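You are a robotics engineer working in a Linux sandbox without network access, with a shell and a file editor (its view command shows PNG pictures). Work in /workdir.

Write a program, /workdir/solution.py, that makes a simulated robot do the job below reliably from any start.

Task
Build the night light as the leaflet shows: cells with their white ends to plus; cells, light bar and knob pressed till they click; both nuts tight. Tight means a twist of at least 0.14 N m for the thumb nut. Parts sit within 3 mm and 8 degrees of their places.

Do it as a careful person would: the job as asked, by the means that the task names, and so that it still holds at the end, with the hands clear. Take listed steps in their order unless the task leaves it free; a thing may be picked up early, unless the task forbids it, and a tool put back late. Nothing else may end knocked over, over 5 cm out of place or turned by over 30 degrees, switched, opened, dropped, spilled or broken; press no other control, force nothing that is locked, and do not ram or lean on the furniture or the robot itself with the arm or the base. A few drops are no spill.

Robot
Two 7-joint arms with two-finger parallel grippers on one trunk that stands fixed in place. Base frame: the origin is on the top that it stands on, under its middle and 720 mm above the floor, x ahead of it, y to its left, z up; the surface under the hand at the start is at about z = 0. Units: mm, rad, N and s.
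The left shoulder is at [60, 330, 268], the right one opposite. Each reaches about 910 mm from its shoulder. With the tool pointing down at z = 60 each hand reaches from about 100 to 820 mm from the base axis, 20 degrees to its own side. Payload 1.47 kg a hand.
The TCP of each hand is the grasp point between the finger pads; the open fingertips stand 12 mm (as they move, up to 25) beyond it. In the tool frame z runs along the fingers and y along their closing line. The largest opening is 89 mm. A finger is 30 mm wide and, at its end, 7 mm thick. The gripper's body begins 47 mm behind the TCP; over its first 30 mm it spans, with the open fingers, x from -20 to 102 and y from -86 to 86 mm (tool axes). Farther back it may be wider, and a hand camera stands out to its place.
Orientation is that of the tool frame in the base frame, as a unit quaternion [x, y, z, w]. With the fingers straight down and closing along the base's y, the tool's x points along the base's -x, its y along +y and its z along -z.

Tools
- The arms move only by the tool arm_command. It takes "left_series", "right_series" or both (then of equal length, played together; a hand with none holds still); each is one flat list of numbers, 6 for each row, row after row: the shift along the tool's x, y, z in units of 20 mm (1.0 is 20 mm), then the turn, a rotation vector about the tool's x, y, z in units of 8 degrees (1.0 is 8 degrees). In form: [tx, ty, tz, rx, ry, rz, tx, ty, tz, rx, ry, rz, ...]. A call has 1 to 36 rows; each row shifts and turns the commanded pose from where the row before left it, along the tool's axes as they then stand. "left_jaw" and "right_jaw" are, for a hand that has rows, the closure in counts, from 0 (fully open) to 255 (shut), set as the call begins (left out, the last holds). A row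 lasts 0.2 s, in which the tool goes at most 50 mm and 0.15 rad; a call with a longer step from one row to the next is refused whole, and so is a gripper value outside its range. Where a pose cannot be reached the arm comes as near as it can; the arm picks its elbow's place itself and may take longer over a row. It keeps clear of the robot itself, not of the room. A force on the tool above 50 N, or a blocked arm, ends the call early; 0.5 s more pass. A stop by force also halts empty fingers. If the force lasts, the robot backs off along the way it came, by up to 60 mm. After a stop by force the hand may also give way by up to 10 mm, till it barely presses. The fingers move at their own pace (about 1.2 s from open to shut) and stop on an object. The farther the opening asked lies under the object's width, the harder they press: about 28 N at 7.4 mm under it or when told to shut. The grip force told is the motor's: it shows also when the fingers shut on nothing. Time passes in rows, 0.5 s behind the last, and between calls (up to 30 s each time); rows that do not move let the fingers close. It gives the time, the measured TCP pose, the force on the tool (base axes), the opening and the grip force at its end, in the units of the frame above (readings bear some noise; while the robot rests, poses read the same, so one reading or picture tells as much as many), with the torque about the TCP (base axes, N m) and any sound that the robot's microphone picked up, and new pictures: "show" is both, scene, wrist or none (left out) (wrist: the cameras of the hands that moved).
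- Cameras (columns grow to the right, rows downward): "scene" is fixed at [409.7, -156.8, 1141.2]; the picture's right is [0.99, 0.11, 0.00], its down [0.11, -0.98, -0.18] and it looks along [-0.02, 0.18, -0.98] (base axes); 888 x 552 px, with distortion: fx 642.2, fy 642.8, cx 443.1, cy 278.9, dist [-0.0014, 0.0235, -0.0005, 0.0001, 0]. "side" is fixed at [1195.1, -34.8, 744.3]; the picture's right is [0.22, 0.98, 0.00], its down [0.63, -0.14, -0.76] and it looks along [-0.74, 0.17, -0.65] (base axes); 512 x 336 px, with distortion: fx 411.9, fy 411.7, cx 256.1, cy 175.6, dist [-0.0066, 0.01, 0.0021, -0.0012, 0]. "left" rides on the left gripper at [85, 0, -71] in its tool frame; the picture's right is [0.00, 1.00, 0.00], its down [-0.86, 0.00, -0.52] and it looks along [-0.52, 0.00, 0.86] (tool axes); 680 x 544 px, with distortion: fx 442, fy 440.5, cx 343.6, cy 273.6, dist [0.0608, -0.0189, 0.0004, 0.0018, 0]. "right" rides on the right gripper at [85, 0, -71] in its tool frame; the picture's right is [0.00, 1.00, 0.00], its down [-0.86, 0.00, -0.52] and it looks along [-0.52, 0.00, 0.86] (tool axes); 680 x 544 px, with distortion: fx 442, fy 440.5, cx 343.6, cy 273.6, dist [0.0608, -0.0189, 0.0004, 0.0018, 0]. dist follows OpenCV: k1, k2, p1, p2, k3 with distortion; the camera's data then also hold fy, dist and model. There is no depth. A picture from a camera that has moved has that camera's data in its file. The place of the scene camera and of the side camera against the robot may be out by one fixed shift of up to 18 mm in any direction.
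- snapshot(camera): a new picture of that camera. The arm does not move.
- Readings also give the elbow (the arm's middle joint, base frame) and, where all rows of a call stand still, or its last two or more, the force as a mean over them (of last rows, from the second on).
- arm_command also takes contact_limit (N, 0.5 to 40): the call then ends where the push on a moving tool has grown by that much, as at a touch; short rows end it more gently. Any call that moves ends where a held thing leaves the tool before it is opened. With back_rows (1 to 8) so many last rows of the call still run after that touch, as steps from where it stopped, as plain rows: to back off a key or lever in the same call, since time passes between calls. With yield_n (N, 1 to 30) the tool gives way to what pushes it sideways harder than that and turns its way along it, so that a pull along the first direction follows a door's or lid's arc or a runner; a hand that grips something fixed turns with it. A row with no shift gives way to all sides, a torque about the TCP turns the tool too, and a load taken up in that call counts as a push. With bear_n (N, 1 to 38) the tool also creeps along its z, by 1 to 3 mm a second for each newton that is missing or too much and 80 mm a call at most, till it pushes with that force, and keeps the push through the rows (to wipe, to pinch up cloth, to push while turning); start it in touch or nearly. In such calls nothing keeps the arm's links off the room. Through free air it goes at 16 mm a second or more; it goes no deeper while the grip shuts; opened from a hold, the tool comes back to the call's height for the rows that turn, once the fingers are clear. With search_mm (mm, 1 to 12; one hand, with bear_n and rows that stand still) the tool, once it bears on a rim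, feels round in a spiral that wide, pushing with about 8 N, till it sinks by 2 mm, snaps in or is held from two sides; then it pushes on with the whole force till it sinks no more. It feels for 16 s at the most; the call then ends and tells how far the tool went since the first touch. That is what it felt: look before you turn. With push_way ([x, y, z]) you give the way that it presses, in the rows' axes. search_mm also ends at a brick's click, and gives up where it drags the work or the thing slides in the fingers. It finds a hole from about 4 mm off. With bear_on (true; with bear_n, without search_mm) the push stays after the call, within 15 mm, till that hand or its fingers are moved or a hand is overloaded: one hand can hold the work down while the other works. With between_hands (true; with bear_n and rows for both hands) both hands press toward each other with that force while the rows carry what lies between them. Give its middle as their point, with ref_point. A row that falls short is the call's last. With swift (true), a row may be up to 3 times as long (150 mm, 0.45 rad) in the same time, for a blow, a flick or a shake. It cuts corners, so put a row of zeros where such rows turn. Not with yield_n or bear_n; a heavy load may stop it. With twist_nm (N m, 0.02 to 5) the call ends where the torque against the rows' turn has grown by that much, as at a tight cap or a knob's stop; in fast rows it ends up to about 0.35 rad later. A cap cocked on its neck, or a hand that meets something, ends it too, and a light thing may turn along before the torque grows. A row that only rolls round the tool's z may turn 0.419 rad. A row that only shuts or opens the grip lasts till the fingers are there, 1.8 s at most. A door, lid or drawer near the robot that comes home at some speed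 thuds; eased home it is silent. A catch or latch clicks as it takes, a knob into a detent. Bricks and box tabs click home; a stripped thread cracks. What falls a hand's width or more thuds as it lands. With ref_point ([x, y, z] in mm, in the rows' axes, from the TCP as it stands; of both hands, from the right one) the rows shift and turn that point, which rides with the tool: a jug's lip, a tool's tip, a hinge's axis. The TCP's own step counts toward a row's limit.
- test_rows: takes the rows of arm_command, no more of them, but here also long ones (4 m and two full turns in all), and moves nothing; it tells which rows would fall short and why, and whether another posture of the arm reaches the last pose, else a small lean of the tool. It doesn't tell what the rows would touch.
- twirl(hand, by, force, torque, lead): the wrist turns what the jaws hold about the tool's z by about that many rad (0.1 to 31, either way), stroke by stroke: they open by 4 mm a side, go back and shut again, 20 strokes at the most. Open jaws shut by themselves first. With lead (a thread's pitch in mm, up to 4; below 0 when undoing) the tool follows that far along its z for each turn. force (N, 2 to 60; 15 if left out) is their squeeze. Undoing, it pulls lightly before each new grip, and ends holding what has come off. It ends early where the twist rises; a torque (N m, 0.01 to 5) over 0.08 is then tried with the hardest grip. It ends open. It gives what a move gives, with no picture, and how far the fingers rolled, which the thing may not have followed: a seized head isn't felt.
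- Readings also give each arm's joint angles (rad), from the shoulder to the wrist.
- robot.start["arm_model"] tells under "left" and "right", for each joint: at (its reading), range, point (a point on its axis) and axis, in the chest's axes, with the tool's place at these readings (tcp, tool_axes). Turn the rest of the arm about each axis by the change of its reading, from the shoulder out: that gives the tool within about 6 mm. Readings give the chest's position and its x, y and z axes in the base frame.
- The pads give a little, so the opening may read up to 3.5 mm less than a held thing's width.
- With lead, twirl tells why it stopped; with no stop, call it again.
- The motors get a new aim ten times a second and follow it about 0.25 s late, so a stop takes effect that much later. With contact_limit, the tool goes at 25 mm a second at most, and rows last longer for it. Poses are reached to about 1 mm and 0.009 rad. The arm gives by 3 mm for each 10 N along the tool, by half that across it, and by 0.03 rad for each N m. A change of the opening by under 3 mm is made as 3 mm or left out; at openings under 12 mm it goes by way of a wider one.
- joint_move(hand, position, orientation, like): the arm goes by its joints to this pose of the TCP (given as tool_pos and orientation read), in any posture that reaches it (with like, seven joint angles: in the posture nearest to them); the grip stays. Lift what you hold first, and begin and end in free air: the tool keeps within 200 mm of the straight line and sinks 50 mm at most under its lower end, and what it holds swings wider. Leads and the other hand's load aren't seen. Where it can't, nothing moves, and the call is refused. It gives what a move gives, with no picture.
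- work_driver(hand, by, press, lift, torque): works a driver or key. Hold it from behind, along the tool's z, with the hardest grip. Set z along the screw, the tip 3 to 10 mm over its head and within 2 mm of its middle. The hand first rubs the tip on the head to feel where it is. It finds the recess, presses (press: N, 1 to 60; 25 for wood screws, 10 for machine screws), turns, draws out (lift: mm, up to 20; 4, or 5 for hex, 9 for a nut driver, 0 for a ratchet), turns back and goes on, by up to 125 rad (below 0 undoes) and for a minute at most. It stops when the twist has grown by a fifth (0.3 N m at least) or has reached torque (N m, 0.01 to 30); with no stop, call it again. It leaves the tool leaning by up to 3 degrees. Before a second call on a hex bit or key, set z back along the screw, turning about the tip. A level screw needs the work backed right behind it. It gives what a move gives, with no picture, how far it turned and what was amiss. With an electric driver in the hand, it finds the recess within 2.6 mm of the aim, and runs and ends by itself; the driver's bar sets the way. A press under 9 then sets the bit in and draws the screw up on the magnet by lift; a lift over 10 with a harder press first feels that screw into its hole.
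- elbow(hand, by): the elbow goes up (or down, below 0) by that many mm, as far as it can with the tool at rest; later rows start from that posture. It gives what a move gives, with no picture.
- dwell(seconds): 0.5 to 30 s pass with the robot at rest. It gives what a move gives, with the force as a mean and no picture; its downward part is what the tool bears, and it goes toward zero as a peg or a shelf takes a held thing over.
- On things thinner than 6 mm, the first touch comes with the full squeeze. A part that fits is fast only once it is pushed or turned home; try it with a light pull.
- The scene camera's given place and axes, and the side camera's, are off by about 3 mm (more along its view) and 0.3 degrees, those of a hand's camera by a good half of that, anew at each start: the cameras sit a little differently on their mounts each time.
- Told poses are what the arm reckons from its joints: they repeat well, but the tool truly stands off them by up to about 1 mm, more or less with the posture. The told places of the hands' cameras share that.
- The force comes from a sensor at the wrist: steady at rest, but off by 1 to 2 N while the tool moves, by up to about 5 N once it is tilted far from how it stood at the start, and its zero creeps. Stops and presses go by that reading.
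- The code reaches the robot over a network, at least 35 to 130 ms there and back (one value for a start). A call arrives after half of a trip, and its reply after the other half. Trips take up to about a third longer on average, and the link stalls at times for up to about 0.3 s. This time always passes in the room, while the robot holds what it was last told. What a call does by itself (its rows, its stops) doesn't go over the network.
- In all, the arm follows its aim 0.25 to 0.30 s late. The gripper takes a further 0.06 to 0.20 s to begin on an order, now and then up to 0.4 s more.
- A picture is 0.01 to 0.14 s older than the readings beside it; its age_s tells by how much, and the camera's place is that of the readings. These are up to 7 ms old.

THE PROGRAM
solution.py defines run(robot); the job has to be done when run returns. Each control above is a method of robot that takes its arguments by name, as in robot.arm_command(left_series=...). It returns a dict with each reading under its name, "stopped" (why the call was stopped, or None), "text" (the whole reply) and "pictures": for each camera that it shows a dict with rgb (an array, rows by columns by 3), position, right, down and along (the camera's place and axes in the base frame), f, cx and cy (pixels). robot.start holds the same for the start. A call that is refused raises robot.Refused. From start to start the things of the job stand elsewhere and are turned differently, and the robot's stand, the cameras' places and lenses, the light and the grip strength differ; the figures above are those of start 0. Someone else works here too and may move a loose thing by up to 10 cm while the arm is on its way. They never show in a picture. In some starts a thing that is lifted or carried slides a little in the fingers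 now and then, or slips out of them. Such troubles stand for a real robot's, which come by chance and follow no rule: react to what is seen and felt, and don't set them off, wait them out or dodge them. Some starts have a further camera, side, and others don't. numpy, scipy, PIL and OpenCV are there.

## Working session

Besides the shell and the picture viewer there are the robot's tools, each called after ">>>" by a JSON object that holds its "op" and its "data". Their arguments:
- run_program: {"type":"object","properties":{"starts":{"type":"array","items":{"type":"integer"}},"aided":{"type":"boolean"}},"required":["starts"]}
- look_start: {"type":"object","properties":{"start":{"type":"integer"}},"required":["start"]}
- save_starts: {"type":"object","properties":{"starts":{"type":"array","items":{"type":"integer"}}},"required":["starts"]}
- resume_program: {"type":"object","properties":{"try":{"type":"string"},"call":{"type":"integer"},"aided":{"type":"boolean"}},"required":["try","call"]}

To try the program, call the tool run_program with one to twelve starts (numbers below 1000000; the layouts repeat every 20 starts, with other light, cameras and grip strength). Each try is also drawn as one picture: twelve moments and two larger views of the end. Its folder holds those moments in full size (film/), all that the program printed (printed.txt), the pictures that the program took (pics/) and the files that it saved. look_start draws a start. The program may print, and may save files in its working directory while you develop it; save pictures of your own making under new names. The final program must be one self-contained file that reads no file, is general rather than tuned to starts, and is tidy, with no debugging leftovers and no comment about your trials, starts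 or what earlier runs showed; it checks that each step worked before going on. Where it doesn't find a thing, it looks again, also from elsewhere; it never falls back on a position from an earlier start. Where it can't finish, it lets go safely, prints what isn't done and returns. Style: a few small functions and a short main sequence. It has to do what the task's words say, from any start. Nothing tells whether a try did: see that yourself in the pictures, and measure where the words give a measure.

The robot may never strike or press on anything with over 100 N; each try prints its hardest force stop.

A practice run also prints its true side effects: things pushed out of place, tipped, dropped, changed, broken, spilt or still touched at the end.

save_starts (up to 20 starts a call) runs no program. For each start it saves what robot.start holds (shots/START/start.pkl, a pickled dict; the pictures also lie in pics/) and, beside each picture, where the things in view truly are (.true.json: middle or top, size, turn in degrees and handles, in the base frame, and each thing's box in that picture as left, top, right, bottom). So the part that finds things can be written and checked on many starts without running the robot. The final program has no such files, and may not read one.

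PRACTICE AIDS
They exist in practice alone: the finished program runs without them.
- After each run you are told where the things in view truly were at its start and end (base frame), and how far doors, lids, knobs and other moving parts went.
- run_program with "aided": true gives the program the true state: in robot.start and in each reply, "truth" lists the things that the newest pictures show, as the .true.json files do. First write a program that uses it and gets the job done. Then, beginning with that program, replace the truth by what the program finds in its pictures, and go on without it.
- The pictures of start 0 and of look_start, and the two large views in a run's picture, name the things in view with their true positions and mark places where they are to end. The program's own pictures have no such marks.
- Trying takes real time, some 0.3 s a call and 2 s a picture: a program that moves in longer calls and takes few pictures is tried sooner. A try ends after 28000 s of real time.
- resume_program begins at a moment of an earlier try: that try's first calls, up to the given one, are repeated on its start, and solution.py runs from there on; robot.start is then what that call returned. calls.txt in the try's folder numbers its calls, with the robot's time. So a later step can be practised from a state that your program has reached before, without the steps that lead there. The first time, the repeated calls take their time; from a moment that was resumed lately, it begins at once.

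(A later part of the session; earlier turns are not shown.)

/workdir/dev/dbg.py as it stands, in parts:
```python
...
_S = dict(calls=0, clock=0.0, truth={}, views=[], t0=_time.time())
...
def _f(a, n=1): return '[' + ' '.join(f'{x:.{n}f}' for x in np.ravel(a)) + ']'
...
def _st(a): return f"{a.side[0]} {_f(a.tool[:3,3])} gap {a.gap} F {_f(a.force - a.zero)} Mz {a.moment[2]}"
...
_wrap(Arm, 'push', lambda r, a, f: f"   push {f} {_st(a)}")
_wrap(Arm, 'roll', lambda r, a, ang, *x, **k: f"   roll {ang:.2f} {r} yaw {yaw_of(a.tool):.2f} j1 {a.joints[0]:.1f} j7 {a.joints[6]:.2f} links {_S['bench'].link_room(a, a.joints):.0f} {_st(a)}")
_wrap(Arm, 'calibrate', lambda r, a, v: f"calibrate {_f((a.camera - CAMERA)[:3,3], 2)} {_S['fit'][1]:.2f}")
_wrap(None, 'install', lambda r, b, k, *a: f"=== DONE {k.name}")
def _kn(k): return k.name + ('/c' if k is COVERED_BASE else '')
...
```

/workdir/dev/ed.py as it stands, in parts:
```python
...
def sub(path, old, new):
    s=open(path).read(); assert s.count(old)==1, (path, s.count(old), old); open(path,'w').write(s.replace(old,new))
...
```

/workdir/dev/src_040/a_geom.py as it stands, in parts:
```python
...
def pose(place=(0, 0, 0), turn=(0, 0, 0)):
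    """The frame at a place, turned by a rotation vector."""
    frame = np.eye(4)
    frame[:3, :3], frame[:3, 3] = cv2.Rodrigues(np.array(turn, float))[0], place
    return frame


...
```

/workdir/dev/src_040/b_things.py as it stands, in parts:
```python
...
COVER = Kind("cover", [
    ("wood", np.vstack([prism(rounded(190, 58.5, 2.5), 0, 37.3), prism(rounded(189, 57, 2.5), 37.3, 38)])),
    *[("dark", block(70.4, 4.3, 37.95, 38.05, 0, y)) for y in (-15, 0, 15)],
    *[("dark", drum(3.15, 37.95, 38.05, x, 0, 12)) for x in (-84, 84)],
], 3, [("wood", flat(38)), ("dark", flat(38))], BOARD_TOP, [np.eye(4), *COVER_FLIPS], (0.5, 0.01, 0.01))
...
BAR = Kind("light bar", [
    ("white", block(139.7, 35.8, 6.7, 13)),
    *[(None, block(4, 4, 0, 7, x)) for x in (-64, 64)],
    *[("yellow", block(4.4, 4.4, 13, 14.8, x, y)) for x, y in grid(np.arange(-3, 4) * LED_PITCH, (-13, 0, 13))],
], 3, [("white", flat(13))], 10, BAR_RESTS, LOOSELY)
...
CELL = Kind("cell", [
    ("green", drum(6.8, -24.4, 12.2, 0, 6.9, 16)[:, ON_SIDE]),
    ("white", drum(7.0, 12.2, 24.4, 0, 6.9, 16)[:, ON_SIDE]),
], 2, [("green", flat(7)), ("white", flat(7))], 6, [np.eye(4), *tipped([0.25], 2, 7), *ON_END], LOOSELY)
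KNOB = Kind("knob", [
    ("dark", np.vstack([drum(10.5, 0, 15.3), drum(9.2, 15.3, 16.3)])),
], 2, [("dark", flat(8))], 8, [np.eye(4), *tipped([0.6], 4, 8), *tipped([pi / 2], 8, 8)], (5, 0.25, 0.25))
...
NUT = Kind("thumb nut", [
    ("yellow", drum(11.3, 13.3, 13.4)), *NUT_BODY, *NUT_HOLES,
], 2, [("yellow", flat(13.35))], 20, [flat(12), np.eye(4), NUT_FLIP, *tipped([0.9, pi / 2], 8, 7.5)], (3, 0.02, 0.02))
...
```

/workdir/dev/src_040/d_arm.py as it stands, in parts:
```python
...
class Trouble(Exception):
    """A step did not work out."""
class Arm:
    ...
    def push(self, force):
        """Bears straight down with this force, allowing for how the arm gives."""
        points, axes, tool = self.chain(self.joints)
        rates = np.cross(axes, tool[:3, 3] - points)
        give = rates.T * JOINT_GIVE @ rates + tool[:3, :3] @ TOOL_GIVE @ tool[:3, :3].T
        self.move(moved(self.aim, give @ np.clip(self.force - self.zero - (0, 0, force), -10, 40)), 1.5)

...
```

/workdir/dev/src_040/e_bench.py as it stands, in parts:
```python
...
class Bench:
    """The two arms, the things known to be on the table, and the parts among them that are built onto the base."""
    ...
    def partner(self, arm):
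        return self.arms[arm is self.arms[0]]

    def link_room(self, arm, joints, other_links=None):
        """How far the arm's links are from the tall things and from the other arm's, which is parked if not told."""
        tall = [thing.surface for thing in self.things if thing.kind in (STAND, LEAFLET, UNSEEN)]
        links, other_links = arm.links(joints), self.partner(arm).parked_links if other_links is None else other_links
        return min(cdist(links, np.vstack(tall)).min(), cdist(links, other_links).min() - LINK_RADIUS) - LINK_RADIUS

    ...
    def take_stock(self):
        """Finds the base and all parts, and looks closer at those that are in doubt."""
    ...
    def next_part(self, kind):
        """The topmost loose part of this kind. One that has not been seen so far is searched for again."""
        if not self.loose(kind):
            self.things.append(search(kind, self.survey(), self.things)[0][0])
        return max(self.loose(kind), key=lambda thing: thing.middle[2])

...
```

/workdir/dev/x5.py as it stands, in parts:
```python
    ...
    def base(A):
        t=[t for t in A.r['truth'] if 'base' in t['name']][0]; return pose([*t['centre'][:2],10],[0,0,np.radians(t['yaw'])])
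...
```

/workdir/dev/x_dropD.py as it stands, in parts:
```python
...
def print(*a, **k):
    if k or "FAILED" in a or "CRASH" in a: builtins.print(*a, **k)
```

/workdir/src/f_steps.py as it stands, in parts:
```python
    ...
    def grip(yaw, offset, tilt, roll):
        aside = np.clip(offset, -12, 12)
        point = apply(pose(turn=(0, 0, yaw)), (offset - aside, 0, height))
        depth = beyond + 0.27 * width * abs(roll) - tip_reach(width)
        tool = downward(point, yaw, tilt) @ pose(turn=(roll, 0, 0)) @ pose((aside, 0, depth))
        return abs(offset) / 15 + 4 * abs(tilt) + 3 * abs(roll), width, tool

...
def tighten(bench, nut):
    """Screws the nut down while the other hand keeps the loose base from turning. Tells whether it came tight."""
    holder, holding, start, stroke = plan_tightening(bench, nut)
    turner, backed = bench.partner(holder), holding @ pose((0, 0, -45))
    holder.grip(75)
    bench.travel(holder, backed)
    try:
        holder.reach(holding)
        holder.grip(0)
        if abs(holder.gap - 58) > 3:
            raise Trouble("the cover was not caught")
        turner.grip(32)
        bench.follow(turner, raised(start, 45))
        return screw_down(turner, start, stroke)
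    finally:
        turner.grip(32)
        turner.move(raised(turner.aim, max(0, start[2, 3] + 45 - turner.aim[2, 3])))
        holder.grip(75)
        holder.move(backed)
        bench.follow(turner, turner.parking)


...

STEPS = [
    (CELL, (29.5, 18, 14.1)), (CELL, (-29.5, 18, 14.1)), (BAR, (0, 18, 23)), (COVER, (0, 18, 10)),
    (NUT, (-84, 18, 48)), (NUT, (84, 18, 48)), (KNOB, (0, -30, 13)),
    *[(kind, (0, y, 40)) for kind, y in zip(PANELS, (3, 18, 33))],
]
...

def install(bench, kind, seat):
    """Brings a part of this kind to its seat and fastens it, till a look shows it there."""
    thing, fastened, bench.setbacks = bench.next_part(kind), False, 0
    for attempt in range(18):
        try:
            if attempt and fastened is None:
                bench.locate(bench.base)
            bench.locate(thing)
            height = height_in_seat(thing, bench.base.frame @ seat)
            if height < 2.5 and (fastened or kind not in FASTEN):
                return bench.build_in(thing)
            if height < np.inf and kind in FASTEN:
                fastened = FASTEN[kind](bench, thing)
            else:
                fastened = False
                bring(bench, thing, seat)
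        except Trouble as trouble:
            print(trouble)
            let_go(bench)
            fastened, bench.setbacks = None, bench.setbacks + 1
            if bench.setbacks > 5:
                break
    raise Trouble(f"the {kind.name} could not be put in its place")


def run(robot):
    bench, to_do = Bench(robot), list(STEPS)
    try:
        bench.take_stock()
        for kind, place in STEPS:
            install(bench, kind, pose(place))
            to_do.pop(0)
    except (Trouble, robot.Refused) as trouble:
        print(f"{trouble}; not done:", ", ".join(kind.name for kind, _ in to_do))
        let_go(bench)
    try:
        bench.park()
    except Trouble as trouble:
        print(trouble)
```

>>> {"op": "resume_program", "data": {"try": "045_start113", "call": 78, "aided": true}}

```text
start 113: the program ran to its end; ended at 245 s after 47 calls; force stops 0; side effects: nl cover is still touched; picture: runs/046_start113/film.png
truly, at the start (base frame, mm): slotted cover middle [343.0, 81.0, 29.0], turned 45.0 degrees; forest panel middle [626.0, 88.0, 38.0], turned 45.0 degrees; mountain panel middle [566.0, 148.0, 52.0], turned 45.0 degrees; sun panel middle [505.0, 210.0, 68.0], turned 45.0 degrees; battery cell middle [161.0, -218.0, 7.0], turned 79.0 degrees; battery cell middle [317.0, -152.0, 17.0], turned 2.0 degrees; light bar middle [506.0, -129.0, 12.0], turned 85.0 degrees; thumb nut middle [209.0, -131.0, 29.0], turned 45.0 degrees; thumb nut middle [255.0, -85.0, 29.0], turned 45.0 degrees; dimmer knob middle [313.0, -288.0, 18.0], turned -42.0 degrees; night light leaflet middle [218.0, 236.0, 133.0], turned 51.0 degrees; night light kit board middle [417.0, 7.0, 14.0], turned 45.0 degrees; night light base middle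 [438.0, -14.0, 39.0], turned 45.0 degrees
truly, at the end (base frame, mm): slotted cover middle [426.0, 0.0, 40.0], turned 45.0 degrees; forest panel middle [626.0, 88.0, 38.0], turned 45.0 degrees; mountain panel middle [566.0, 148.0, 52.0], turned 45.0 degrees; sun panel middle [505.0, 210.0, 68.0], turned 45.0 degrees; battery cell middle [161.0, -218.0, 7.0], turned 79.0 degrees; battery cell middle [317.0, -152.0, 17.0], turned 2.0 degrees; light bar middle [506.0, -129.0, 12.0], turned 85.0 degrees; thumb nut middle [209.0, -131.0, 29.0], turned 45.0 degrees; thumb nut middle [366.0, -59.0, 69.0], turned -91.0 degrees; dimmer knob middle [313.0, -289.0, 18.0], turned -42.0 degrees; night light base middle [438.0, -13.0, 39.0], turned 44.0 degrees; night light kit board middle [417.0, 7.0, 14.0], turned 45.0 degrees; night light leaflet middle [218.0, 236.0, 133.0], turned 51.0 degrees
```

```bash
cd /workdir && grep " H \|>>\|plan\|Trace\|Error" runs/046_start113/log.txt | cut -c1-200
```

```text
#0 168s plan tighten holder left z [-0.21 -0.21 -0.96] x [0.68 0.67 -0.30] start yaw 0.00 stroke 1.8 links 119
#1 171s H l n1 gap 75 L [365.4 -58.5 137.6] F [0.4 -0.3 -0.5] M [0.05 0.07 0.00] g 74.9 q [0.93 0.19 -0.02 2.08 0.00 0.87 1.42] RF [0.0 0.0 -0.2]
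#3 175s H l n6 gap None L [477.0 52.1 60.0] F [0.2 -0.2 -0.7] M [0.02 0.05 -0.01] g 74.9 q [0.44 0.41 0.05 2.02 0.36 0.84 1.01] RF [0.0 -0.3 -0.2]
#4 176s H l n2 gap None L [477.4 51.3 60.3] F [0.4 -0.5 -0.9] M [0.03 0.07 -0.03] g 74.9 q [0.44 0.41 0.05 2.02 0.36 0.84 1.01] RF [0.2 -0.2 0.0]
#5 178s H l n1 gap 0 L [477.3 51.9 60.3] F [0.4 -0.3 -0.5] M [0.06 0.07 -0.02] g 57.6 q [0.44 0.41 0.05 2.02 0.36 0.84 1.01] RF [-0.1 -0.1 -0.2]
#6 180s H r n1 gap 32 L [477.3 51.8 60.3] F [0.4 -0.1 -0.5] M [0.00 0.11 -0.03] g 57.6 q [0.44 0.41 0.05 2.02 0.36 0.84 1.01] RF [0.1 -0.2 -0.3]
#9 185s H r n6 gap None L [477.2 51.2 60.4] F [0.6 -0.4 -0.8] M [0.01 0.09 0.01] g 58.0 q [0.44 0.41 0.05 2.02 0.36 0.84 1.01] RF [0.2 -0.1 0.0]
#10 187s H r n1 gap 0 L [477.3 51.5 60.4] F [1.0 0.6 -0.8] M [0.04 0.10 -0.05] g 58.0 q [0.44 0.41 0.05 2.02 0.36 0.84 1.01] RF [-0.5 -1.3 0.1]
#11 188s H r n4 gap None L [477.3 51.4 60.3] F [1.1 0.5 -0.8] M [0.06 0.08 -0.04] g 58.0 q [0.44 0.41 0.05 2.02 0.36 0.84 1.01] RF [-0.8 -0.7 5.4]
#12 191s H r n13 gap None L [476.7 50.9 60.0] F [-0.5 -1.0 -0.9] M [0.01 0.12 -0.06] g 58.0 q [0.44 0.41 0.05 2.02 0.36 0.84 1.01] RF [2.1 -0.8 3.8]
#13 193s H r n1 gap 32 L [477.1 51.3 60.2] F [-0.1 -0.3 -0.9] M [0.01 0.12 -0.06] g 58.0 q [0.44 0.41 0.05 2.02 0.36 0.84 1.01] RF [0.0 -0.2 -0.2]
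#14 195s H r n5 gap None L [477.1 51.3 60.2] F [0.5 0.0 -0.9] M [0.02 0.12 -0.05] g 57.6 q [0.44 0.41 0.05 2.02 0.36 0.84 1.01] RF [0.1 -0.1 0.1]
#15 196s H r n2 gap None L [477.1 51.3 60.2] F [0.5 0.0 -0.8] M [0.03 0.09 -0.05] g 57.6 q [0.44 0.41 0.05 2.02 0.36 0.84 1.01] RF [0.2 -0.2 -0.3]
#16 197s H r n2 gap None L [477.1 51.2 60.2] F [0.5 0.0 -0.9] M [0.02 0.11 -0.04] g 57.6 q [0.44 0.41 0.05 2.02 0.36 0.84 1.01] RF [0.0 0.1 -0.2]
#17 198s H r n2 gap None L [477.1 51.2 60.2] F [0.5 0.0 -0.9] M [0.02 0.11 -0.04] g 57.6 q [0.44 0.41 0.05 2.02 0.36 0.84 1.01] RF [0.3 -0.3 -0.6]
#18 199s H r n2 gap None L [477.1 51.2 60.2] F [0.5 -0.1 -0.9] M [0.02 0.10 -0.03] g 57.6 q [0.44 0.41 0.05 2.02 0.36 0.84 1.01] RF [0.0 0.2 -0.3]
#19 200s H r n1 gap 0 L [477.1 51.2 60.2] F [0.3 0.0 -0.8] M [0.01 0.11 -0.05] g 57.6 q [0.44 0.41 0.05 2.02 0.36 0.84 1.01] RF [0.0 -0.3 -0.2]
#20 202s H r n4 gap None L [477.0 51.2 60.2] F [0.1 0.1 -0.8] M [0.02 0.07 -0.05] g 57.6 q [0.44 0.41 0.05 2.02 0.36 0.84 1.01] RF [0.1 -0.2 5.1]
#21 205s H r n13 gap None L [477.0 51.2 60.2] F [0.1 0.0 -0.9] M [0.01 0.10 -0.06] g 57.6 q [0.44 0.41 0.05 2.02 0.36 0.84 1.01] RF [0.5 -0.8 5.1]
#22 206s H r n1 gap 32 L [477.0 51.2 60.1] F [0.1 0.0 -0.9] M [0.01 0.12 -0.08] g 57.6 q [0.44 0.41 0.05 2.02 0.36 0.84 1.01] RF [0.3 0.1 -0.2]
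#23 208s H r n5 gap None L [477.0 51.2 60.1] F [0.0 0.0 -0.8] M [0.00 0.10 -0.07] g 57.6 q [0.44 0.41 0.05 2.02 0.36 0.84 1.01] RF [-0.3 -0.4 -0.2]
#24 209s H r n2 gap None L [477.0 51.2 60.1] F [0.0 0.0 -0.8] M [0.02 0.11 -0.08] g 57.6 q [0.44 0.41 0.05 2.02 0.36 0.84 1.01] RF [0.3 -0.2 -0.2]
#25 210s H r n1 gap 0 L [477.1 51.6 60.3] F [0.5 0.8 -0.7] M [0.03 0.09 -0.12] g 57.6 q [0.44 0.41 0.05 2.02 0.36 0.84 1.01] RF [0.2 -1.5 0.0]
#26 212s H r n4 gap None L [476.9 51.4 60.3] F [0.3 0.6 -0.7] M [0.05 0.10 -0.13] g 57.6 q [0.44 0.41 0.05 2.02 0.36 0.84 1.01] RF [0.3 -0.6 5.3]
#27 215s H r n13 gap None L [476.6 51.1 60.1] F [-0.9 -0.4 -0.7] M [0.03 0.11 -0.14] g 57.6 q [0.44 0.41 0.05 2.02 0.36 0.84 1.01] RF [1.1 0.6 3.2]
#28 216s H r n1 gap 32 L [477.2 51.4 60.3] F [0.5 -0.1 -0.8] M [0.03 0.09 -0.08] g 57.6 q [0.44 0.41 0.05 2.02 0.36 0.84 1.01] RF [0.4 -0.4 0.1]
#29 218s H r n5 gap None L [477.0 51.3 60.3] F [0.4 -0.1 -0.8] M [0.04 0.07 -0.03] g 57.6 q [0.44 0.41 0.05 2.02 0.36 0.84 1.01] RF [0.1 -0.1 0.0]
#30 219s H r n2 gap None L [477.0 51.3 60.3] F [0.4 -0.1 -0.8] M [0.04 0.07 -0.02] g 57.6 q [0.44 0.41 0.05 2.02 0.36 0.84 1.01] RF [0.5 0.0 -0.2]
#31 220s H r n2 gap None L [477.0 51.3 60.3] F [0.3 -0.1 -0.8] M [0.03 0.05 -0.03] g 57.6 q [0.44 0.41 0.05 2.02 0.36 0.84 1.01] RF [0.2 0.0 -0.4]
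#32 221s H r n2 gap None L [477.0 51.3 60.3] F [0.4 -0.2 -0.8] M [0.04 0.07 -0.03] g 57.6 q [0.44 0.41 0.05 2.02 0.36 0.84 1.01] RF [0.3 0.0 -0.1]
#33 222s H r n2 gap None L [477.0 51.3 60.3] F [0.3 -0.1 -0.8] M [0.03 0.07 -0.03] g 57.6 q [0.44 0.41 0.05 2.02 0.36 0.84 1.01] RF [0.6 -0.4 -0.3]
#34 224s H r n1 gap 0 L [477.0 51.6 60.2] F [0.4 0.8 -0.9] M [0.04 0.10 -0.13] g 57.6 q [0.44 0.41 0.05 2.02 0.36 0.84 1.01] RF [-0.1 -2.2 -0.3]
#35 225s H r n4 gap None L [477.0 51.5 60.3] F [0.5 0.9 -0.8] M [0.06 0.07 -0.13] g 57.6 q [0.44 0.41 0.05 2.02 0.36 0.84 1.01] RF [0.9 -2.0 6.1]
#36 228s H r n13 gap None L [476.9 51.3 60.2] F [-0.2 0.1 -0.9] M [0.05 0.08 -0.15] g 57.6 q [0.44 0.41 0.05 2.02 0.36 0.84 1.01] RF [0.0 0.0 4.4]
#37 230s H r n1 gap 32 L [476.9 51.4 60.2] F [0.0 0.1 -0.8] M [0.04 0.10 -0.14] g 57.6 q [0.44 0.41 0.05 2.02 0.36 0.84 1.01] RF [0.1 -0.5 -0.2]
#38 231s H r n5 gap None L [476.9 51.4 60.2] F [0.0 0.0 -0.9] M [0.04 0.09 -0.11] g 57.6 q [0.44 0.41 0.05 2.02 0.36 0.84 1.01] RF [0.1 -0.5 0.0]
#39 232s H r n2 gap None L [476.9 51.4 60.2] F [-0.1 0.1 -0.9] M [0.04 0.09 -0.10] g 57.6 q [0.44 0.41 0.05 2.02 0.36 0.84 1.01] RF [0.1 -0.3 0.0]
#40 234s H r n2 gap None L [476.9 51.4 60.2] F [-0.2 0.1 -0.9] M [0.04 0.07 -0.11] g 57.6 q [0.44 0.41 0.05 2.02 0.36 0.84 1.01] RF [0.4 0.1 0.1]
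#41 235s H r n1 gap 0 L [477.0 51.4 60.2] F [0.0 0.4 -0.9] M [0.04 0.09 -0.12] g 57.6 q [0.44 0.41 0.05 2.02 0.36 0.84 1.01] RF [0.6 -0.8 0.1]
#42 236s H r n4 gap None L [476.9 51.4 60.3] F [0.1 0.4 -0.9] M [0.04 0.07 -0.10] g 57.6 q [0.44 0.41 0.05 2.02 0.36 0.84 1.01] RF [0.0 -0.5 5.4]
#43 240s H r n13 gap None L [477.0 51.4 60.3] F [0.1 0.2 -0.9] M [0.06 0.07 -0.12] g 57.6 q [0.44 0.41 0.05 2.02 0.36 0.84 1.01] RF [0.0 -1.1 5.1]
#44 241s H r n1 gap 32 L [477.0 51.4 60.3] F [0.2 0.2 -1.0] M [0.05 0.08 -0.11] g 57.6 q [0.44 0.41 0.05 2.02 0.36 0.84 1.01] RF [0.2 -0.4 0.0]
#45 243s H r n5 gap None L [477.0 51.4 60.3] F [0.0 0.3 -1.0] M [0.03 0.07 -0.08] g 57.6 q [0.44 0.41 0.05 2.02 0.36 0.84 1.01] RF [0.1 -0.2 -0.3]
#46 244s H r n2 gap None L [477.0 51.4 60.3] F [0.0 0.3 -1.0] M [0.04 0.06 -0.08] g 57.6 q [0.44 0.41 0.05 2.02 0.36 0.84 1.01] RF [0.0 -0.6 -0.1]
#47 245s H r n1 gap 32 L [477.0 51.4 60.3] F [0.1 0.2 -1.1] M [0.04 0.07 -0.08] g 57.6 q [0.44 0.41 0.05 2.02 0.36 0.84 1.01] RF [0.2 -0.4 -0.1]
```

```bash
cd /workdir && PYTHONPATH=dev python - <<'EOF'
from ed import *
sub(F, '''            raise Trouble("the cover was not caught")
        turner.grip(32)
''', '''            raise Trouble("the cover was not caught")
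        holder.push(8)
        holder.push(8)
        turner.grip(32)
''')
sub(F, "while the other hand keeps the loose base from turning. Tells whether it came tight.", "while the other hand holds the cover flat and still. Tells whether it came tight.")
sub(F, '''STEPS = [
    (CELL, (29.5, 18, 14.1)), (CELL, (-29.5, 18, 14.1)), (BAR, (0, 18, 23)), (COVER, (0, 18, 10)),
    (NUT, (-84, 18, 48)), (NUT, (84, 18, 48)), (KNOB, (0, -30, 13)),
''', '''# Each part with its seat on the base. The first nut comes again, since tightening the second may slacken it.
STEPS = [
    (CELL, (29.5, 18, 14.1)), (CELL, (-29.5, 18, 14.1)), (BAR, (0, 18, 23)), (COVER, (0, 18, 10)),
    (NUT, (-84, 18, 48)), (NUT, (84, 18, 48)), (NUT, (-84, 18, 48)), (KNOB, (0, -30, 13)),
''')
sub(F, '''def install(bench, kind, seat):
    """Brings a part of this kind to its seat and fastens it, till a look shows it there."""
    thing, fastened, bench.setbacks = bench.next_part(kind), False, 0
''', '''def install(bench, thing, seat):
    """Brings the part to its seat and fastens it, till a look shows it there."""
    kind, fastened, bench.setbacks = thing.kind, False, 0
''')
sub(F, '''    bench, to_do = Bench(robot), list(STEPS)
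    try:
        bench.take_stock()
        for kind, place in STEPS:
            install(bench, kind, pose(place))
            to_do.pop(0)
    except (Trouble, robot.Refused) as trouble:
        print(f"{trouble}; not done:", ", ".join(kind.name for kind, _ in to_do))
''', '''    bench, to_do, parts = Bench(robot), list(STEPS), {}
    try:
        bench.take_stock()
        for kind, place in STEPS:
            parts[place] = parts.get(place) or bench.next_part(kind)
            install(bench, parts[place], pose(place))
            to_do.pop(0)
    except (Trouble, robot.Refused) as trouble:
        print(f"{trouble}; not done:", ", ".join(kind.name for kind, _ in dict.fromkeys(to_do)))
''')
sub(G, 'f"=== DONE {k.name}"', 'f"=== DONE {k.kind.name}"')
sub(G, """links {_S['bench'].link_room(a, a.joints):.0f} {_st(a)}")""", """links {_S['bench'].link_room(a, a.joints):.0f} {_st(a)} other {_f(a.reply[_S['bench'].partner(a).side + '_ft_force'])} z {a.reply[_S['bench'].partner(a).side + '_tool_pos'][2]}")""")
EOF
grep -n "def is_possible" -A12 src/c_vision.py; grep -n "COVER" src/b_things.py | head; cat dev/e1.py | head -50; cat dev/off.py
```

```text
235:def is_possible(thing, other):
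236-    """Whether the thing can be there beside the other one: not the same, not sunk in, nor small and half inside it."""
237-    if other.kind is thing.kind and norm(thing.middle - other.middle) < 10:
238-        return False
239-    gaps = other.kind.outside(other.local(thing.middle[None]))[0]
240-    if other.kind in (TABLE, BOARD) and (thing.room_to(other, 0) < -6 or gaps[0] < -1):
241-        return False
242-    if other.kind.name == "base" and other.kind.outside(other.local(thing.surface))[:, 0].min() < -3.5:
243-        return thing.kind not in PARTS
244-    return thing.kind not in SMALL or gaps[other.kind.shades != "None"].min(initial=99) > 3
245-
246-
247-def shows_hue(thing, views):
111:COVER_FLIPS = [overturned(19, quarters, height) for quarters, height in ((1, 29.3), (2, 19), (3, 29.3))]
150:COVER = Kind("cover", [
154:], 3, [("wood", flat(38)), ("dark", flat(38))], BOARD_TOP, [np.eye(4), *COVER_FLIPS], (0.5, 0.01, 0.01))
156:COVERED_BASE = Kind("base", PLATE + [(shade, corners + (0, 18, 10)) for shade, corners in COVER.solids], 3,
190:PARTS = [COVER, *PANELS, BAR, NUT, NUT, CELL, CELL, KNOB]
195:    COVER: [overturned(19, 2, 19)],
from cases import *
import off
kind=eval(sys.argv[1]); rng=np.random.default_rng(0); out={}; bad=[]; _s=settle; L={}
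def st(*a): L['r']=_s(*a); return L['r']
off.settle=st
for r,vs,T,t,c,mine in cases(kind,sys.argv[2:] or R37):
    b=bench_with(T); U=pose(turn=(0,0,np.arctan2(mine.frame[1,0],mine.frame[0,0]))); th=Thing(kind,moved(U,c+rng.normal(0,2,3)-apply(U,kind.middle))); b.things.append(th)
    if not all(v.shows(c) for v in vs): continue
    b.refit(th,vs,b.rest_guesses(th)); f,s=L['r']; tl=t['tilt']; d=f.middle-c; dl=0 if kind is CELL else np.degrees(lean_of(f.frame))-tl
    cls='up' if tl<25 or kind is CELL else 'flip' if tl>150 else 'side'; out.setdefault(cls,[]).append((s,*abs(d),abs(dl)))
    if s<.5 or norm(d)>3.5 or abs(dl)>(12 if kind in SMALL else 5): bad.append(f"{r[-3:]}#{vs[1].call} t{tl} s{s:.2f} d{norm(d):.0f} l{dl:.0f}")
for k,v in out.items(): v=np.array(v); print(kind.name,k,len(v),'median',np.median(v,0).round(2),'min s',v[:,0].min().round(2))
print(len(bad),'; '.join(bad))
"""offline helpers: load the program's pieces and the saved pictures"""
import sys,json,glob,re,time,os
sys.path.insert(0,'/workdir')
exec(compile(''.join(open(f).read() for f in sorted(glob.glob('/workdir/src/*.py'))),'all','exec'),globals())
from mont import mont
CAM=np.eye(4); s_=0.517; c_=np.sqrt(1-s_**2)
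CAM[:3,:3]=np.column_stack([(0,1,0),(-c_,0,-s_),(-s_,0,c_)]); CAM[:3,3]=(85,0,-70.5)
def rundir(r): return glob.glob(f'/workdir/runs/{r:03d}_*')[0] if isinstance(r,int) else '/workdir/runs/'+r
def pic(r,name):
    d=rundir(r); j=json.load(open(f'{d}/pics/{name}.json')); j['rgb']=cv2.imread(f'{d}/pics/{name}.png')[:,:,::-1].copy(); return j
def mkview(r,name,gap=89,shift=(0,0,0)):
    j=pic(r,name); F=np.eye(4); F[:3,:3]=Rotation.from_matrix(np.column_stack([j['right'],j['down'],j['along']])).as_matrix(); F[:3,3]=j['position']
    tool=F@inv(CAM); v=View(j,moved(F,tool[:3,:3]@shift),[Thing(hand_kind(gap),tool)]); v.name=name; v.tool=tool; return v
def shots(s):
    tags=[l.split('[')[0][5:].strip() for l in open(f'/workdir/runs/008_start{s}/printed.txt') if l.startswith('SHOT')]
    p=sorted(f.split('/')[-1][:-4] for f in glob.glob(f'/workdir/runs/008_start{s}/pics/*.png') if not f.split('/')[-1].startswith('000'))
    return list(zip(tags,p))
def truths(s):
    out={}
    for f in glob.glob(f'/workdir/shots/{s%20}/pics/*.true.json')+glob.glob(f'/workdir/shots/{s%20+20}/pics/*.true.json'):
        for t in json.load(open(f))['things']: out[(t['name'],tuple(t['centre']))]=t
    return list(out.values())
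def draw(v,things,sc=1.5,gain=1.0,only=None):
    im=cv2.undistort(v.rgb[:,:,::-1],v.lens,v.distortion); im=cv2.convertScaleAbs(cv2.resize(im,None,fx=sc,fy=sc,interpolation=cv2.INTER_CUBIC),alpha=gain)
    for t in (only or things):
        i,p,n=outline(v,t,[o for o in list(things)+list(v.hand) if o is not t])
        for q in (v.project(p)[0]+.5)*sc-.5: cv2.circle(im,(int(round(q[0]*8)),int(round(q[1]*8))),6,(255,0,255),-1,cv2.LINE_AA,3)
    return im
def yawd(F): return np.degrees(np.arctan2(F[1,0],F[0,0]))
def tilt_of(F): return np.degrees(np.arccos(np.clip(F[2,2],-1,1)))
STARTS=(41,42,45,46,48,50,51,54,55,57)
def calib(r,names):
    vs=[View(pic(r,n),CAM.copy(),[]) for n in names]
    F,s=fit(OPEN_FINGERS,np.eye(4),stiffness((3,3,3),(1e-5,)*3),vs,[],(5,4,3,2,1,.6))
    return -F[:3,3],s
def load(s):
    r=f'008_start{s}'; sh=shots(s); cal={c:calib(r,[p for t,p in sh[:6] if c in p]) for c in ('left','right')}
    return [(t,mkview(r,p,shift=cal[p[4:]][0])) for t,p in sh],cal
import pickle
KINDS={k.name:k for k in (BOARD,LEAFLET,BASE,COVER,BAR,CELL,KNOB,NUT,*PANELS,TABLE,STAND,UNSEEN,BERTH)}
KINDS['base/c']=COVERED_BASE
def rviews(r):
    out=[]
    names=sorted((f.split('/')[-1][:-4] for f in glob.glob(rundir(r)+'/pics/*.png') if '/000_' not in f),key=lambda n:int(n.split('_')[0]))
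    for d in pickle.load(open(rundir(r)+'/views.pkl','rb')):
        while names and norm(np.array(json.load(open(f'{rundir(r)}/pics/{names[0]}.json'))['position'])-d['frame'][:3,3])>8: names.pop(0)
        if not names: break
        name=names.pop(0)
        hand=[Thing(hand_kind(round(d['gap'])),d['tool'])]+([Thing(KINDS[d['held'][0]],d['tool']@d['held'][1])] if d['held'] else [])
        v=View(pic(r,name),d['frame'],hand); v.d=d; v.call=d['call']; v.things=[Thing(COVERED_BASE if n=='base' and not any(m in ('cell','light bar') for m,_ in d['things']) else KINDS[n],F) for n,F in d['things'] if n in KINDS and n!='unseen']; out.append(v)
    for v in out:
        w=[w for w in out if w.d['side']==v.d['side']]
        if len(w)>2 and w.index(v)<2: v.frame=v.d['tool']@inv(w[-1].d['tool'])@w[-1].frame
    return out
def sheet_of(ims,cols,name='v/a.png'):
    h=max(i.shape[0] for i in ims); w=max(i.shape[1] for i in ims); ims=[cv2.copyMakeBorder(i,0,h-i.shape[0],0,w-i.shape[1],0) for i in ims]
    ims+=[np.zeros_like(ims[0])]*(-len(ims)%cols); cv2.imwrite('/workdir/'+name,np.vstack([np.hstack(ims[i:i+cols]) for i in range(0,len(ims),cols)]))
def crop(v,t,things,r=None,size=420,gain=1.0):
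    p,d=v.project(t.middle); r=(r or t.kind.radius*1.5)*v.focus/d; sc=size/(2*r)
    im=cv2.undistort(v.rgb[:,:,::-1],v.lens,v.distortion); M=np.array([[sc,0,-(p[0]-r)*sc],[0,sc,-(p[1]-r)*sc]])
    im=cv2.convertScaleAbs(cv2.warpAffine(im,M,(size,size),flags=cv2.INTER_CUBIC),alpha=gain)
    i,P,n=outline(v,t,[o for o in list(things)+list(v.hand) if o is not t])
    for q in (v.project(P)[0]-p+r)*sc: cv2.circle(im,(int(round(q[0]*8)),int(round(q[1]*8))),10,(255,0,255),-1,cv2.LINE_AA,3)
    return im
```

```bash
cd /workdir && sed -n 95,262p src/c_vision.py; sed -n 125,175p src/b_things.py
```

```text
            behind = other.local((points + 1.2 * normals + 150 * rays)[chosen])
            clear[chosen] &= ~other.kind.crossed(eye, behind, 0, other.kind.shades == shade)
    return index[clear], points[clear], normals[clear]


def find_edges(view, thing, others, reach):
    """For each outline point, the plane through the eye and the nearest edge of its shade, within reach mm.

    Rows hold the point in the thing's frame, the plane, the edge's strength (0 to 1) and the size of a pixel there.
    """
    index, points, normals = outline(view, thing, others)
    if not len(index):
        return np.zeros((0, 9))
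    pixels, depths = view.project(points)
    across = (normals @ view.frame[:3, :3])[:, :2]
    across /= norm(across, axis=1)[:, None]
    span = max(2.0, reach * view.focus / np.median(depths))
    offsets = np.arange(-np.ceil(span) - 1.5, np.ceil(span) + 1.6, 0.5)
    profiles, shades = np.zeros((len(index), len(offsets))), thing.kind.point_shades[index]
    for shade in set(shades):
        chosen = shades == shade
        profiles[chosen] = sample(view.shade(shade), pixels[chosen, None] + offsets[:, None] * across[chosen, None])
    falls, offsets = np.nan_to_num(profiles[:, :-4] - profiles[:, 4:]), offsets[2:-2]
    peaks = falls[:, 1:-1] * (falls[:, 1:-1] >= np.maximum(falls[:, :-2], falls[:, 2:]))
    best = 1 + (peaks * np.exp(-0.5 * (offsets[1:-1] / span) ** 2)).argmax(1)
    before, fall, after = np.take_along_axis(falls, best[:, None] + (-1, 0, 1), 1).T
    offset = offsets[best] + 0.5 * np.clip((before - after) / np.minimum(2 * (before - 2 * fall + after), -1e-6), -1, 1)
    strength = np.clip((fall - 3) / 12, 0, 1) * (fall >= np.maximum(before, after))
    lines = np.column_stack([across, -(across * pixels).sum(1) - offset]) @ view.lens @ view.frame[:3, :3].T
    lines /= norm(lines, axis=1)[:, None]
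    return np.column_stack([thing.kind.points[index], lines, -lines @ view.eye, strength, depths / view.focus])


def stiffness(shifts, turns, frame=np.eye(4)):
    """The weight of a belief about a frame, from how far it may be off along and about the axes of a frame."""
    axes = np.kron(np.eye(2), frame[:3, :3])
    return axes @ np.diag(1 / np.square([*shifts, *turns])) @ axes.T


def fit_shape(kind, guess, belief, views, others, reaches):
    """The frame near the guess at which the kind's outline lies on edges, and the share of the outline that does."""
    frame = guess
    for reach in reaches:
        edges = np.vstack([find_edges(view, Thing(kind, frame), [*others, *view.hand], reach) for view in views])
        normals, strength, noise = edges[:, 3:6], edges[:, 7], np.hypot(0.6 * edges[:, 8], 0.2)
        for _ in range(4):
            points = apply(frame, edges[:, :3])
            misses = (points * normals).sum(1) + edges[:, 6]
            weights = strength / (1 + (misses / np.maximum(reach / 2, noise)) ** 2) ** 2 / (3 * noise) ** 2
            rates = np.hstack([normals, np.cross(points - frame[:3, 3], normals)])
            drift = np.r_[(frame - guess)[:3, 3], turn_of(frame @ inv(guess))]
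            step = np.linalg.solve(belief + rates.T * weights @ rates, -belief @ drift - rates.T @ (weights * misses))
            frame = moved(frame, step[:3], step[3:])
    return frame, (strength * np.exp(-0.25 * (misses / noise) ** 2)).sum() / (len(edges) + 5)


def fit(kind, guess, belief, views, others, reaches=(3, 1.5, 0.8)):
    """The best fit of the outlines that the kind may show in this attitude: shiny upright walls mirror the table."""
    shapes = [BAR, BAR_BACK] if kind is BAR and guess[2, 2] < -0.8 else [kind]
    if kind is NUT and guess[2, 2] < 0.8:
        shapes = [LYING_NUT if guess[2, 2] > -0.8 else OVERTURNED_NUT]
    return max((fit_shape(shape, guess, belief, views, others, reaches) for shape in shapes), key=second)


def mask_of(view, kind, others):
    """An image that is NaN where the view shows the robot, or a known thing that could be taken for the kind."""
    mask = np.zeros(view.rgb.shape[:2], np.float32)
    for other in [*others, *view.hand]:
        for shade, corners in zip(other.kind.shades, other.kind.corners):
            pixels, depths = view.project(apply(other.frame, corners))
            if depths.min() > 5 and (shade == kind.slices[0][0] or other.kind.name in ("hand", "leaflet", "robot")):
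                hull = cv2.convexHull(np.int32(pixels))
                cv2.polylines(cv2.fillConvexPoly(mask, hull, np.nan), [hull], True, np.nan, 5)
    return mask


def contrast_pairs(kind, shade, plane):
    """Pairs of points in a plane through the kind, one just inside and one just outside its solids of that shade."""
    span = np.arange(-1.6 * kind.radius - 10, 1.6 * kind.radius + 10, kind.step)
    points = apply(plane, grid(span, span, [0]))
    inside = (kind.outside(points)[:, kind.shades == shade].min(1) < 0.1).reshape(len(span), -1)
    depths, nearest = distance_transform_edt(binary_dilation(inside), return_indices=True)
    points, chosen = points.reshape(len(span), -1, 3), inside & (depths < 4.5)
    return np.random.default_rng(0).permutation(np.stack([points[chosen], points[tuple(nearest)][chosen]], 1))[:60]


def likely_places(kind, level, views, others, count):
    """The upright frames on the table over which the kind's outline, at that level, shows the most contrast."""
    step, masks = kind.step, [mask_of(view, kind, others) for view in views]
    border = int(1.6 * kind.radius / step) + 8
    xs, ys = (np.arange(low - border * step, high + border * step, step) for low, high in WORK_AREA)

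    @lru_cache(None)
    def layer(shade, height):
        places = grid(xs, ys, [height]).reshape(len(xs), len(ys), 3)
        seen = np.array([sample(view.shade(shade) + mask, view.project(places)[0]) for view, mask in zip(views, masks)])
        mean = cv2.divide(np.nansum(seen, 0), np.isfinite(seen).sum(0, np.float32))
        return np.maximum(mean, np.nanpercentile(mean, 90)) if kind is KNOB else mean

    def shifted(shade, point):
        row, column, tier = np.round(point / (step, step, 2 * step)).astype(int) + (border, border, 0)
        return layer(shade, 2 * step * tier)[row:row + len(xs) - 2 * border, column:column + len(ys) - 2 * border]

    yaws = np.linspace(0, 2 * pi, 1 if kind in (KNOB, NUT) else 48, endpoint=False)
    scores = np.zeros((len(yaws), len(xs) - 2 * border, len(ys) - 2 * border), np.float32)
    for shade, plane in kind.slices:
        pairs = contrast_pairs(kind, shade, plane)
        for score, yaw in zip(scores, yaws):
            for inner, outer in apply(pose((0, 0, level), (0, 0, yaw)), pairs):
                score += cv2.patchNaNs(shifted(shade, inner) - shifted(shade, outer), 0).clip(-40, 40) / len(pairs)
    best, found = scores.max(0), []
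    for board in (other for other in others if other.kind is BOARD):
        places = board.local(grid(xs[border:-border], ys[border:-border], [0]))
        best[(abs(places[:, :2]) > BOARD.half[:2] + 200).any(1).reshape(best.shape)] = -99
    for _ in range(count):
        row, column = np.unravel_index(best.argmax(), best.shape)
        found.append(pose((xs[row + border], ys[column + border], 0), (0, 0, yaws[scores[:, row, column].argmax()])))
        cv2.circle(best, (int(column), int(row)), 4, -99, -1)
    return found


def tumbled(kind, places, views, others, seed):
    """The frame near these places, turned any way, in which the kind shows the most contrast along its outline."""
    (shade, plane), dice, count = kind.slices[0], np.random.default_rng(seed), 3000
    images = [view.shade(shade) + mask_of(view, kind, others) for view in views]
    inner, outer = (contrast_pairs(kind, shade, plane) - kind.middle).transpose(1, 0, 2)
    turns = Rotation.random(count, random_state=seed)
    middles = np.resize([apply(place, kind.middle) for place in places], (count, 3))
    for spread in np.geomspace(1, 0.04, 14):
        turns = Rotation.from_rotvec(dice.normal(0, 0.4 * spread, (count, 3))) * turns
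        middles = middles + dice.normal(0, 20 * spread, (count, 3))
        pairs = np.vstack([inner * (1 - spread * dice.random((len(inner), 1))), outer + 2 * spread * (outer - inner)])
        points = middles[:, None] + pairs @ turns.as_matrix().transpose(0, 2, 1)
        seen = np.array([np.split(sample(image, view.project(points)[0]), 2, 1) for view, image in zip(views, images)])
        scores = np.nan_to_num(seen[:, 0] - seen[:, 1]).clip(-40, 40).mean((0, 2)) + points[..., 2].min(1).clip(max=0)
        best = np.resize(np.argsort(-scores)[:int(30 + 300 * spread)], count)
        turns, middles = turns[best], middles[best]
    return pose(middles[0], turns[0].as_rotvec()) @ pose(-kind.middle)


def is_possible(thing, other):
    """Whether the thing can be there beside the other one: not the same, not sunk in, nor small and half inside it."""
    if other.kind is thing.kind and norm(thing.middle - other.middle) < 10:
        return False
    gaps = other.kind.outside(other.local(thing.middle[None]))[0]
    if other.kind in (TABLE, BOARD) and (thing.room_to(other, 0) < -6 or gaps[0] < -1):
        return False
    if other.kind.name == "base" and other.kind.outside(other.local(thing.surface))[:, 0].min() < -3.5:
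        return thing.kind not in PARTS
    return thing.kind not in SMALL or gaps[other.kind.shades != "None"].min(initial=99) > 3


def shows_hue(thing, views):
    """Whether the thing, if it is of a bright colour, shows that in one view at least."""
    kind, shade = thing.kind, thing.kind.slices[0][0]
    inside = [0.7 * corners + 0.3 * corners.mean(0) for own, corners in zip(kind.shades, kind.corners) if own == shade]
    colours = (sample(view.rgb, view.project(apply(thing.frame, [np.vstack(inside)]))[0]) for view in views)
    return shade not in HUES or any(np.percentile(HUES[shade](*colour.T + 1.0), 60) > 1.13 for colour in colours)


def shows_pegs(bar, views):
    """Whether the views show pegs near the light bar's ends, as they do when it lies upside down."""
    height = 10 + 5 * np.sign(bar.frame[2, 2])
    spots = apply(bar.frame, [grid(x + np.arange(-2, 3), np.arange(-2, 3), [height]) for x in (-63, 63)])
    shades = np.vstack([sample(view.shade("white"), view.project(spots)[0]) for view in views])
    return np.nansum(np.sign(0.75 * shades.max(1) - shades.min(1))) > 0


    *[(None, drum(4, 10, 22, x, 50, 8)) for x in (-245, -180)],
    *[("wood", apply(stand, block(60, 5, -4, SLOT_DEPTH, 0, side))) for stand in STANDS for side in (-4.8, 4.8)],
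], 8, [("grey", flat(10))], 0, BOTH_WAYS)

LEAFLET = Kind("leaflet", [
    ("grey", prism([(-96, 0), (96, 0), (55, 267), (53, 267)], -210, 210)[:, ON_SIDE]),
], 10, [("grey", pose((0, -21.5, 133.5), (np.arctan2(267, 149), 0, 0)))])

PLATE = [
    ("wood", prism(rounded(190, 94, 4), 0, 10)),
    *[(None, drum(2.5, 10, 58, x, 18, 8)) for x in (-84, 84)],
    ("white", drum(6.8, 10, 14, 0, -30)),
    (None, drum(3, 13, 22, 0, -30, 8)),
]

BASE = Kind("base", [
    *PLATE,
    ("dark", block(116, 12.9, 10, 13, 0, 18)),
    *[("dark", block(12.4, 16, 10, 30, x, 18)) for x in (-64, 64)],
    (None, block(6, 12, 10, 28, 0, 18)),
    *[(None, block(6, 20, 10, 22, x, 18)) for x in (-46.5, -12.5, 12.5, 46.5)],
    *[("white", block(8.9, 2.05, 10.1, 10.2, x, 1)) for x in (-46.5, -12.5, 12.5, 46.5)],
    *[("white", block(2.05, 8.9, 10.1, 10.2, x, 1)) for x in (-12.5, 46.5)],
], 3, [("wood", flat(10)), ("dark", flat(14))], BOARD_TOP, BOTH_WAYS, least=5)

COVER = Kind("cover", [
    ("wood", np.vstack([prism(rounded(190, 58.5, 2.5), 0, 37.3), prism(rounded(189, 57, 2.5), 37.3, 38)])),
    *[("dark", block(70.4, 4.3, 37.95, 38.05, 0, y)) for y in (-15, 0, 15)],
    *[("dark", drum(3.15, 37.95, 38.05, x, 0, 12)) for x in (-84, 84)],
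], 3, [("wood", flat(38)), ("dark", flat(38))], BOARD_TOP, [np.eye(4), *COVER_FLIPS], (0.5, 0.01, 0.01))

COVERED_BASE = Kind("base", PLATE + [(shade, corners + (0, 18, 10)) for shade, corners in COVER.solids], 3,
                    [("wood", flat(10)), ("wood", flat(48)), ("dark", flat(48))], BOARD_TOP, BOTH_WAYS, least=5)

BAR = Kind("light bar", [
    ("white", block(139.7, 35.8, 6.7, 13)),
    *[(None, block(4, 4, 0, 7, x)) for x in (-64, 64)],
    *[("yellow", block(4.4, 4.4, 13, 14.8, x, y)) for x, y in grid(np.arange(-3, 4) * LED_PITCH, (-13, 0, 13))],
], 3, [("white", flat(13))], 10, BAR_RESTS, LOOSELY)
BAR_BACK = Kind("light bar", [("white", block(139.7, 35.8, 6.7, 6.8))], 3)

CELL = Kind("cell", [
    ("green", drum(6.8, -24.4, 12.2, 0, 6.9, 16)[:, ON_SIDE]),
    ("white", drum(7.0, 12.2, 24.4, 0, 6.9, 16)[:, ON_SIDE]),
], 2, [("green", flat(7)), ("white", flat(7))], 6, [np.eye(4), *tipped([0.25], 2, 7), *ON_END], LOOSELY)

KNOB = Kind("knob", [
    ("dark", np.vstack([drum(10.5, 0, 15.3), drum(9.2, 15.3, 16.3)])),
], 2, [("dark", flat(8))], 8, [np.eye(4), *tipped([0.6], 4, 8), *tipped([pi / 2], 8, 8)], (5, 0.25, 0.25))

NUT_BODY = [(None, np.vstack([drum(11, 5.7, 13.3), drum(10, 5, 14)])), (None, drum(7, 0, 5, sides=14))]
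```

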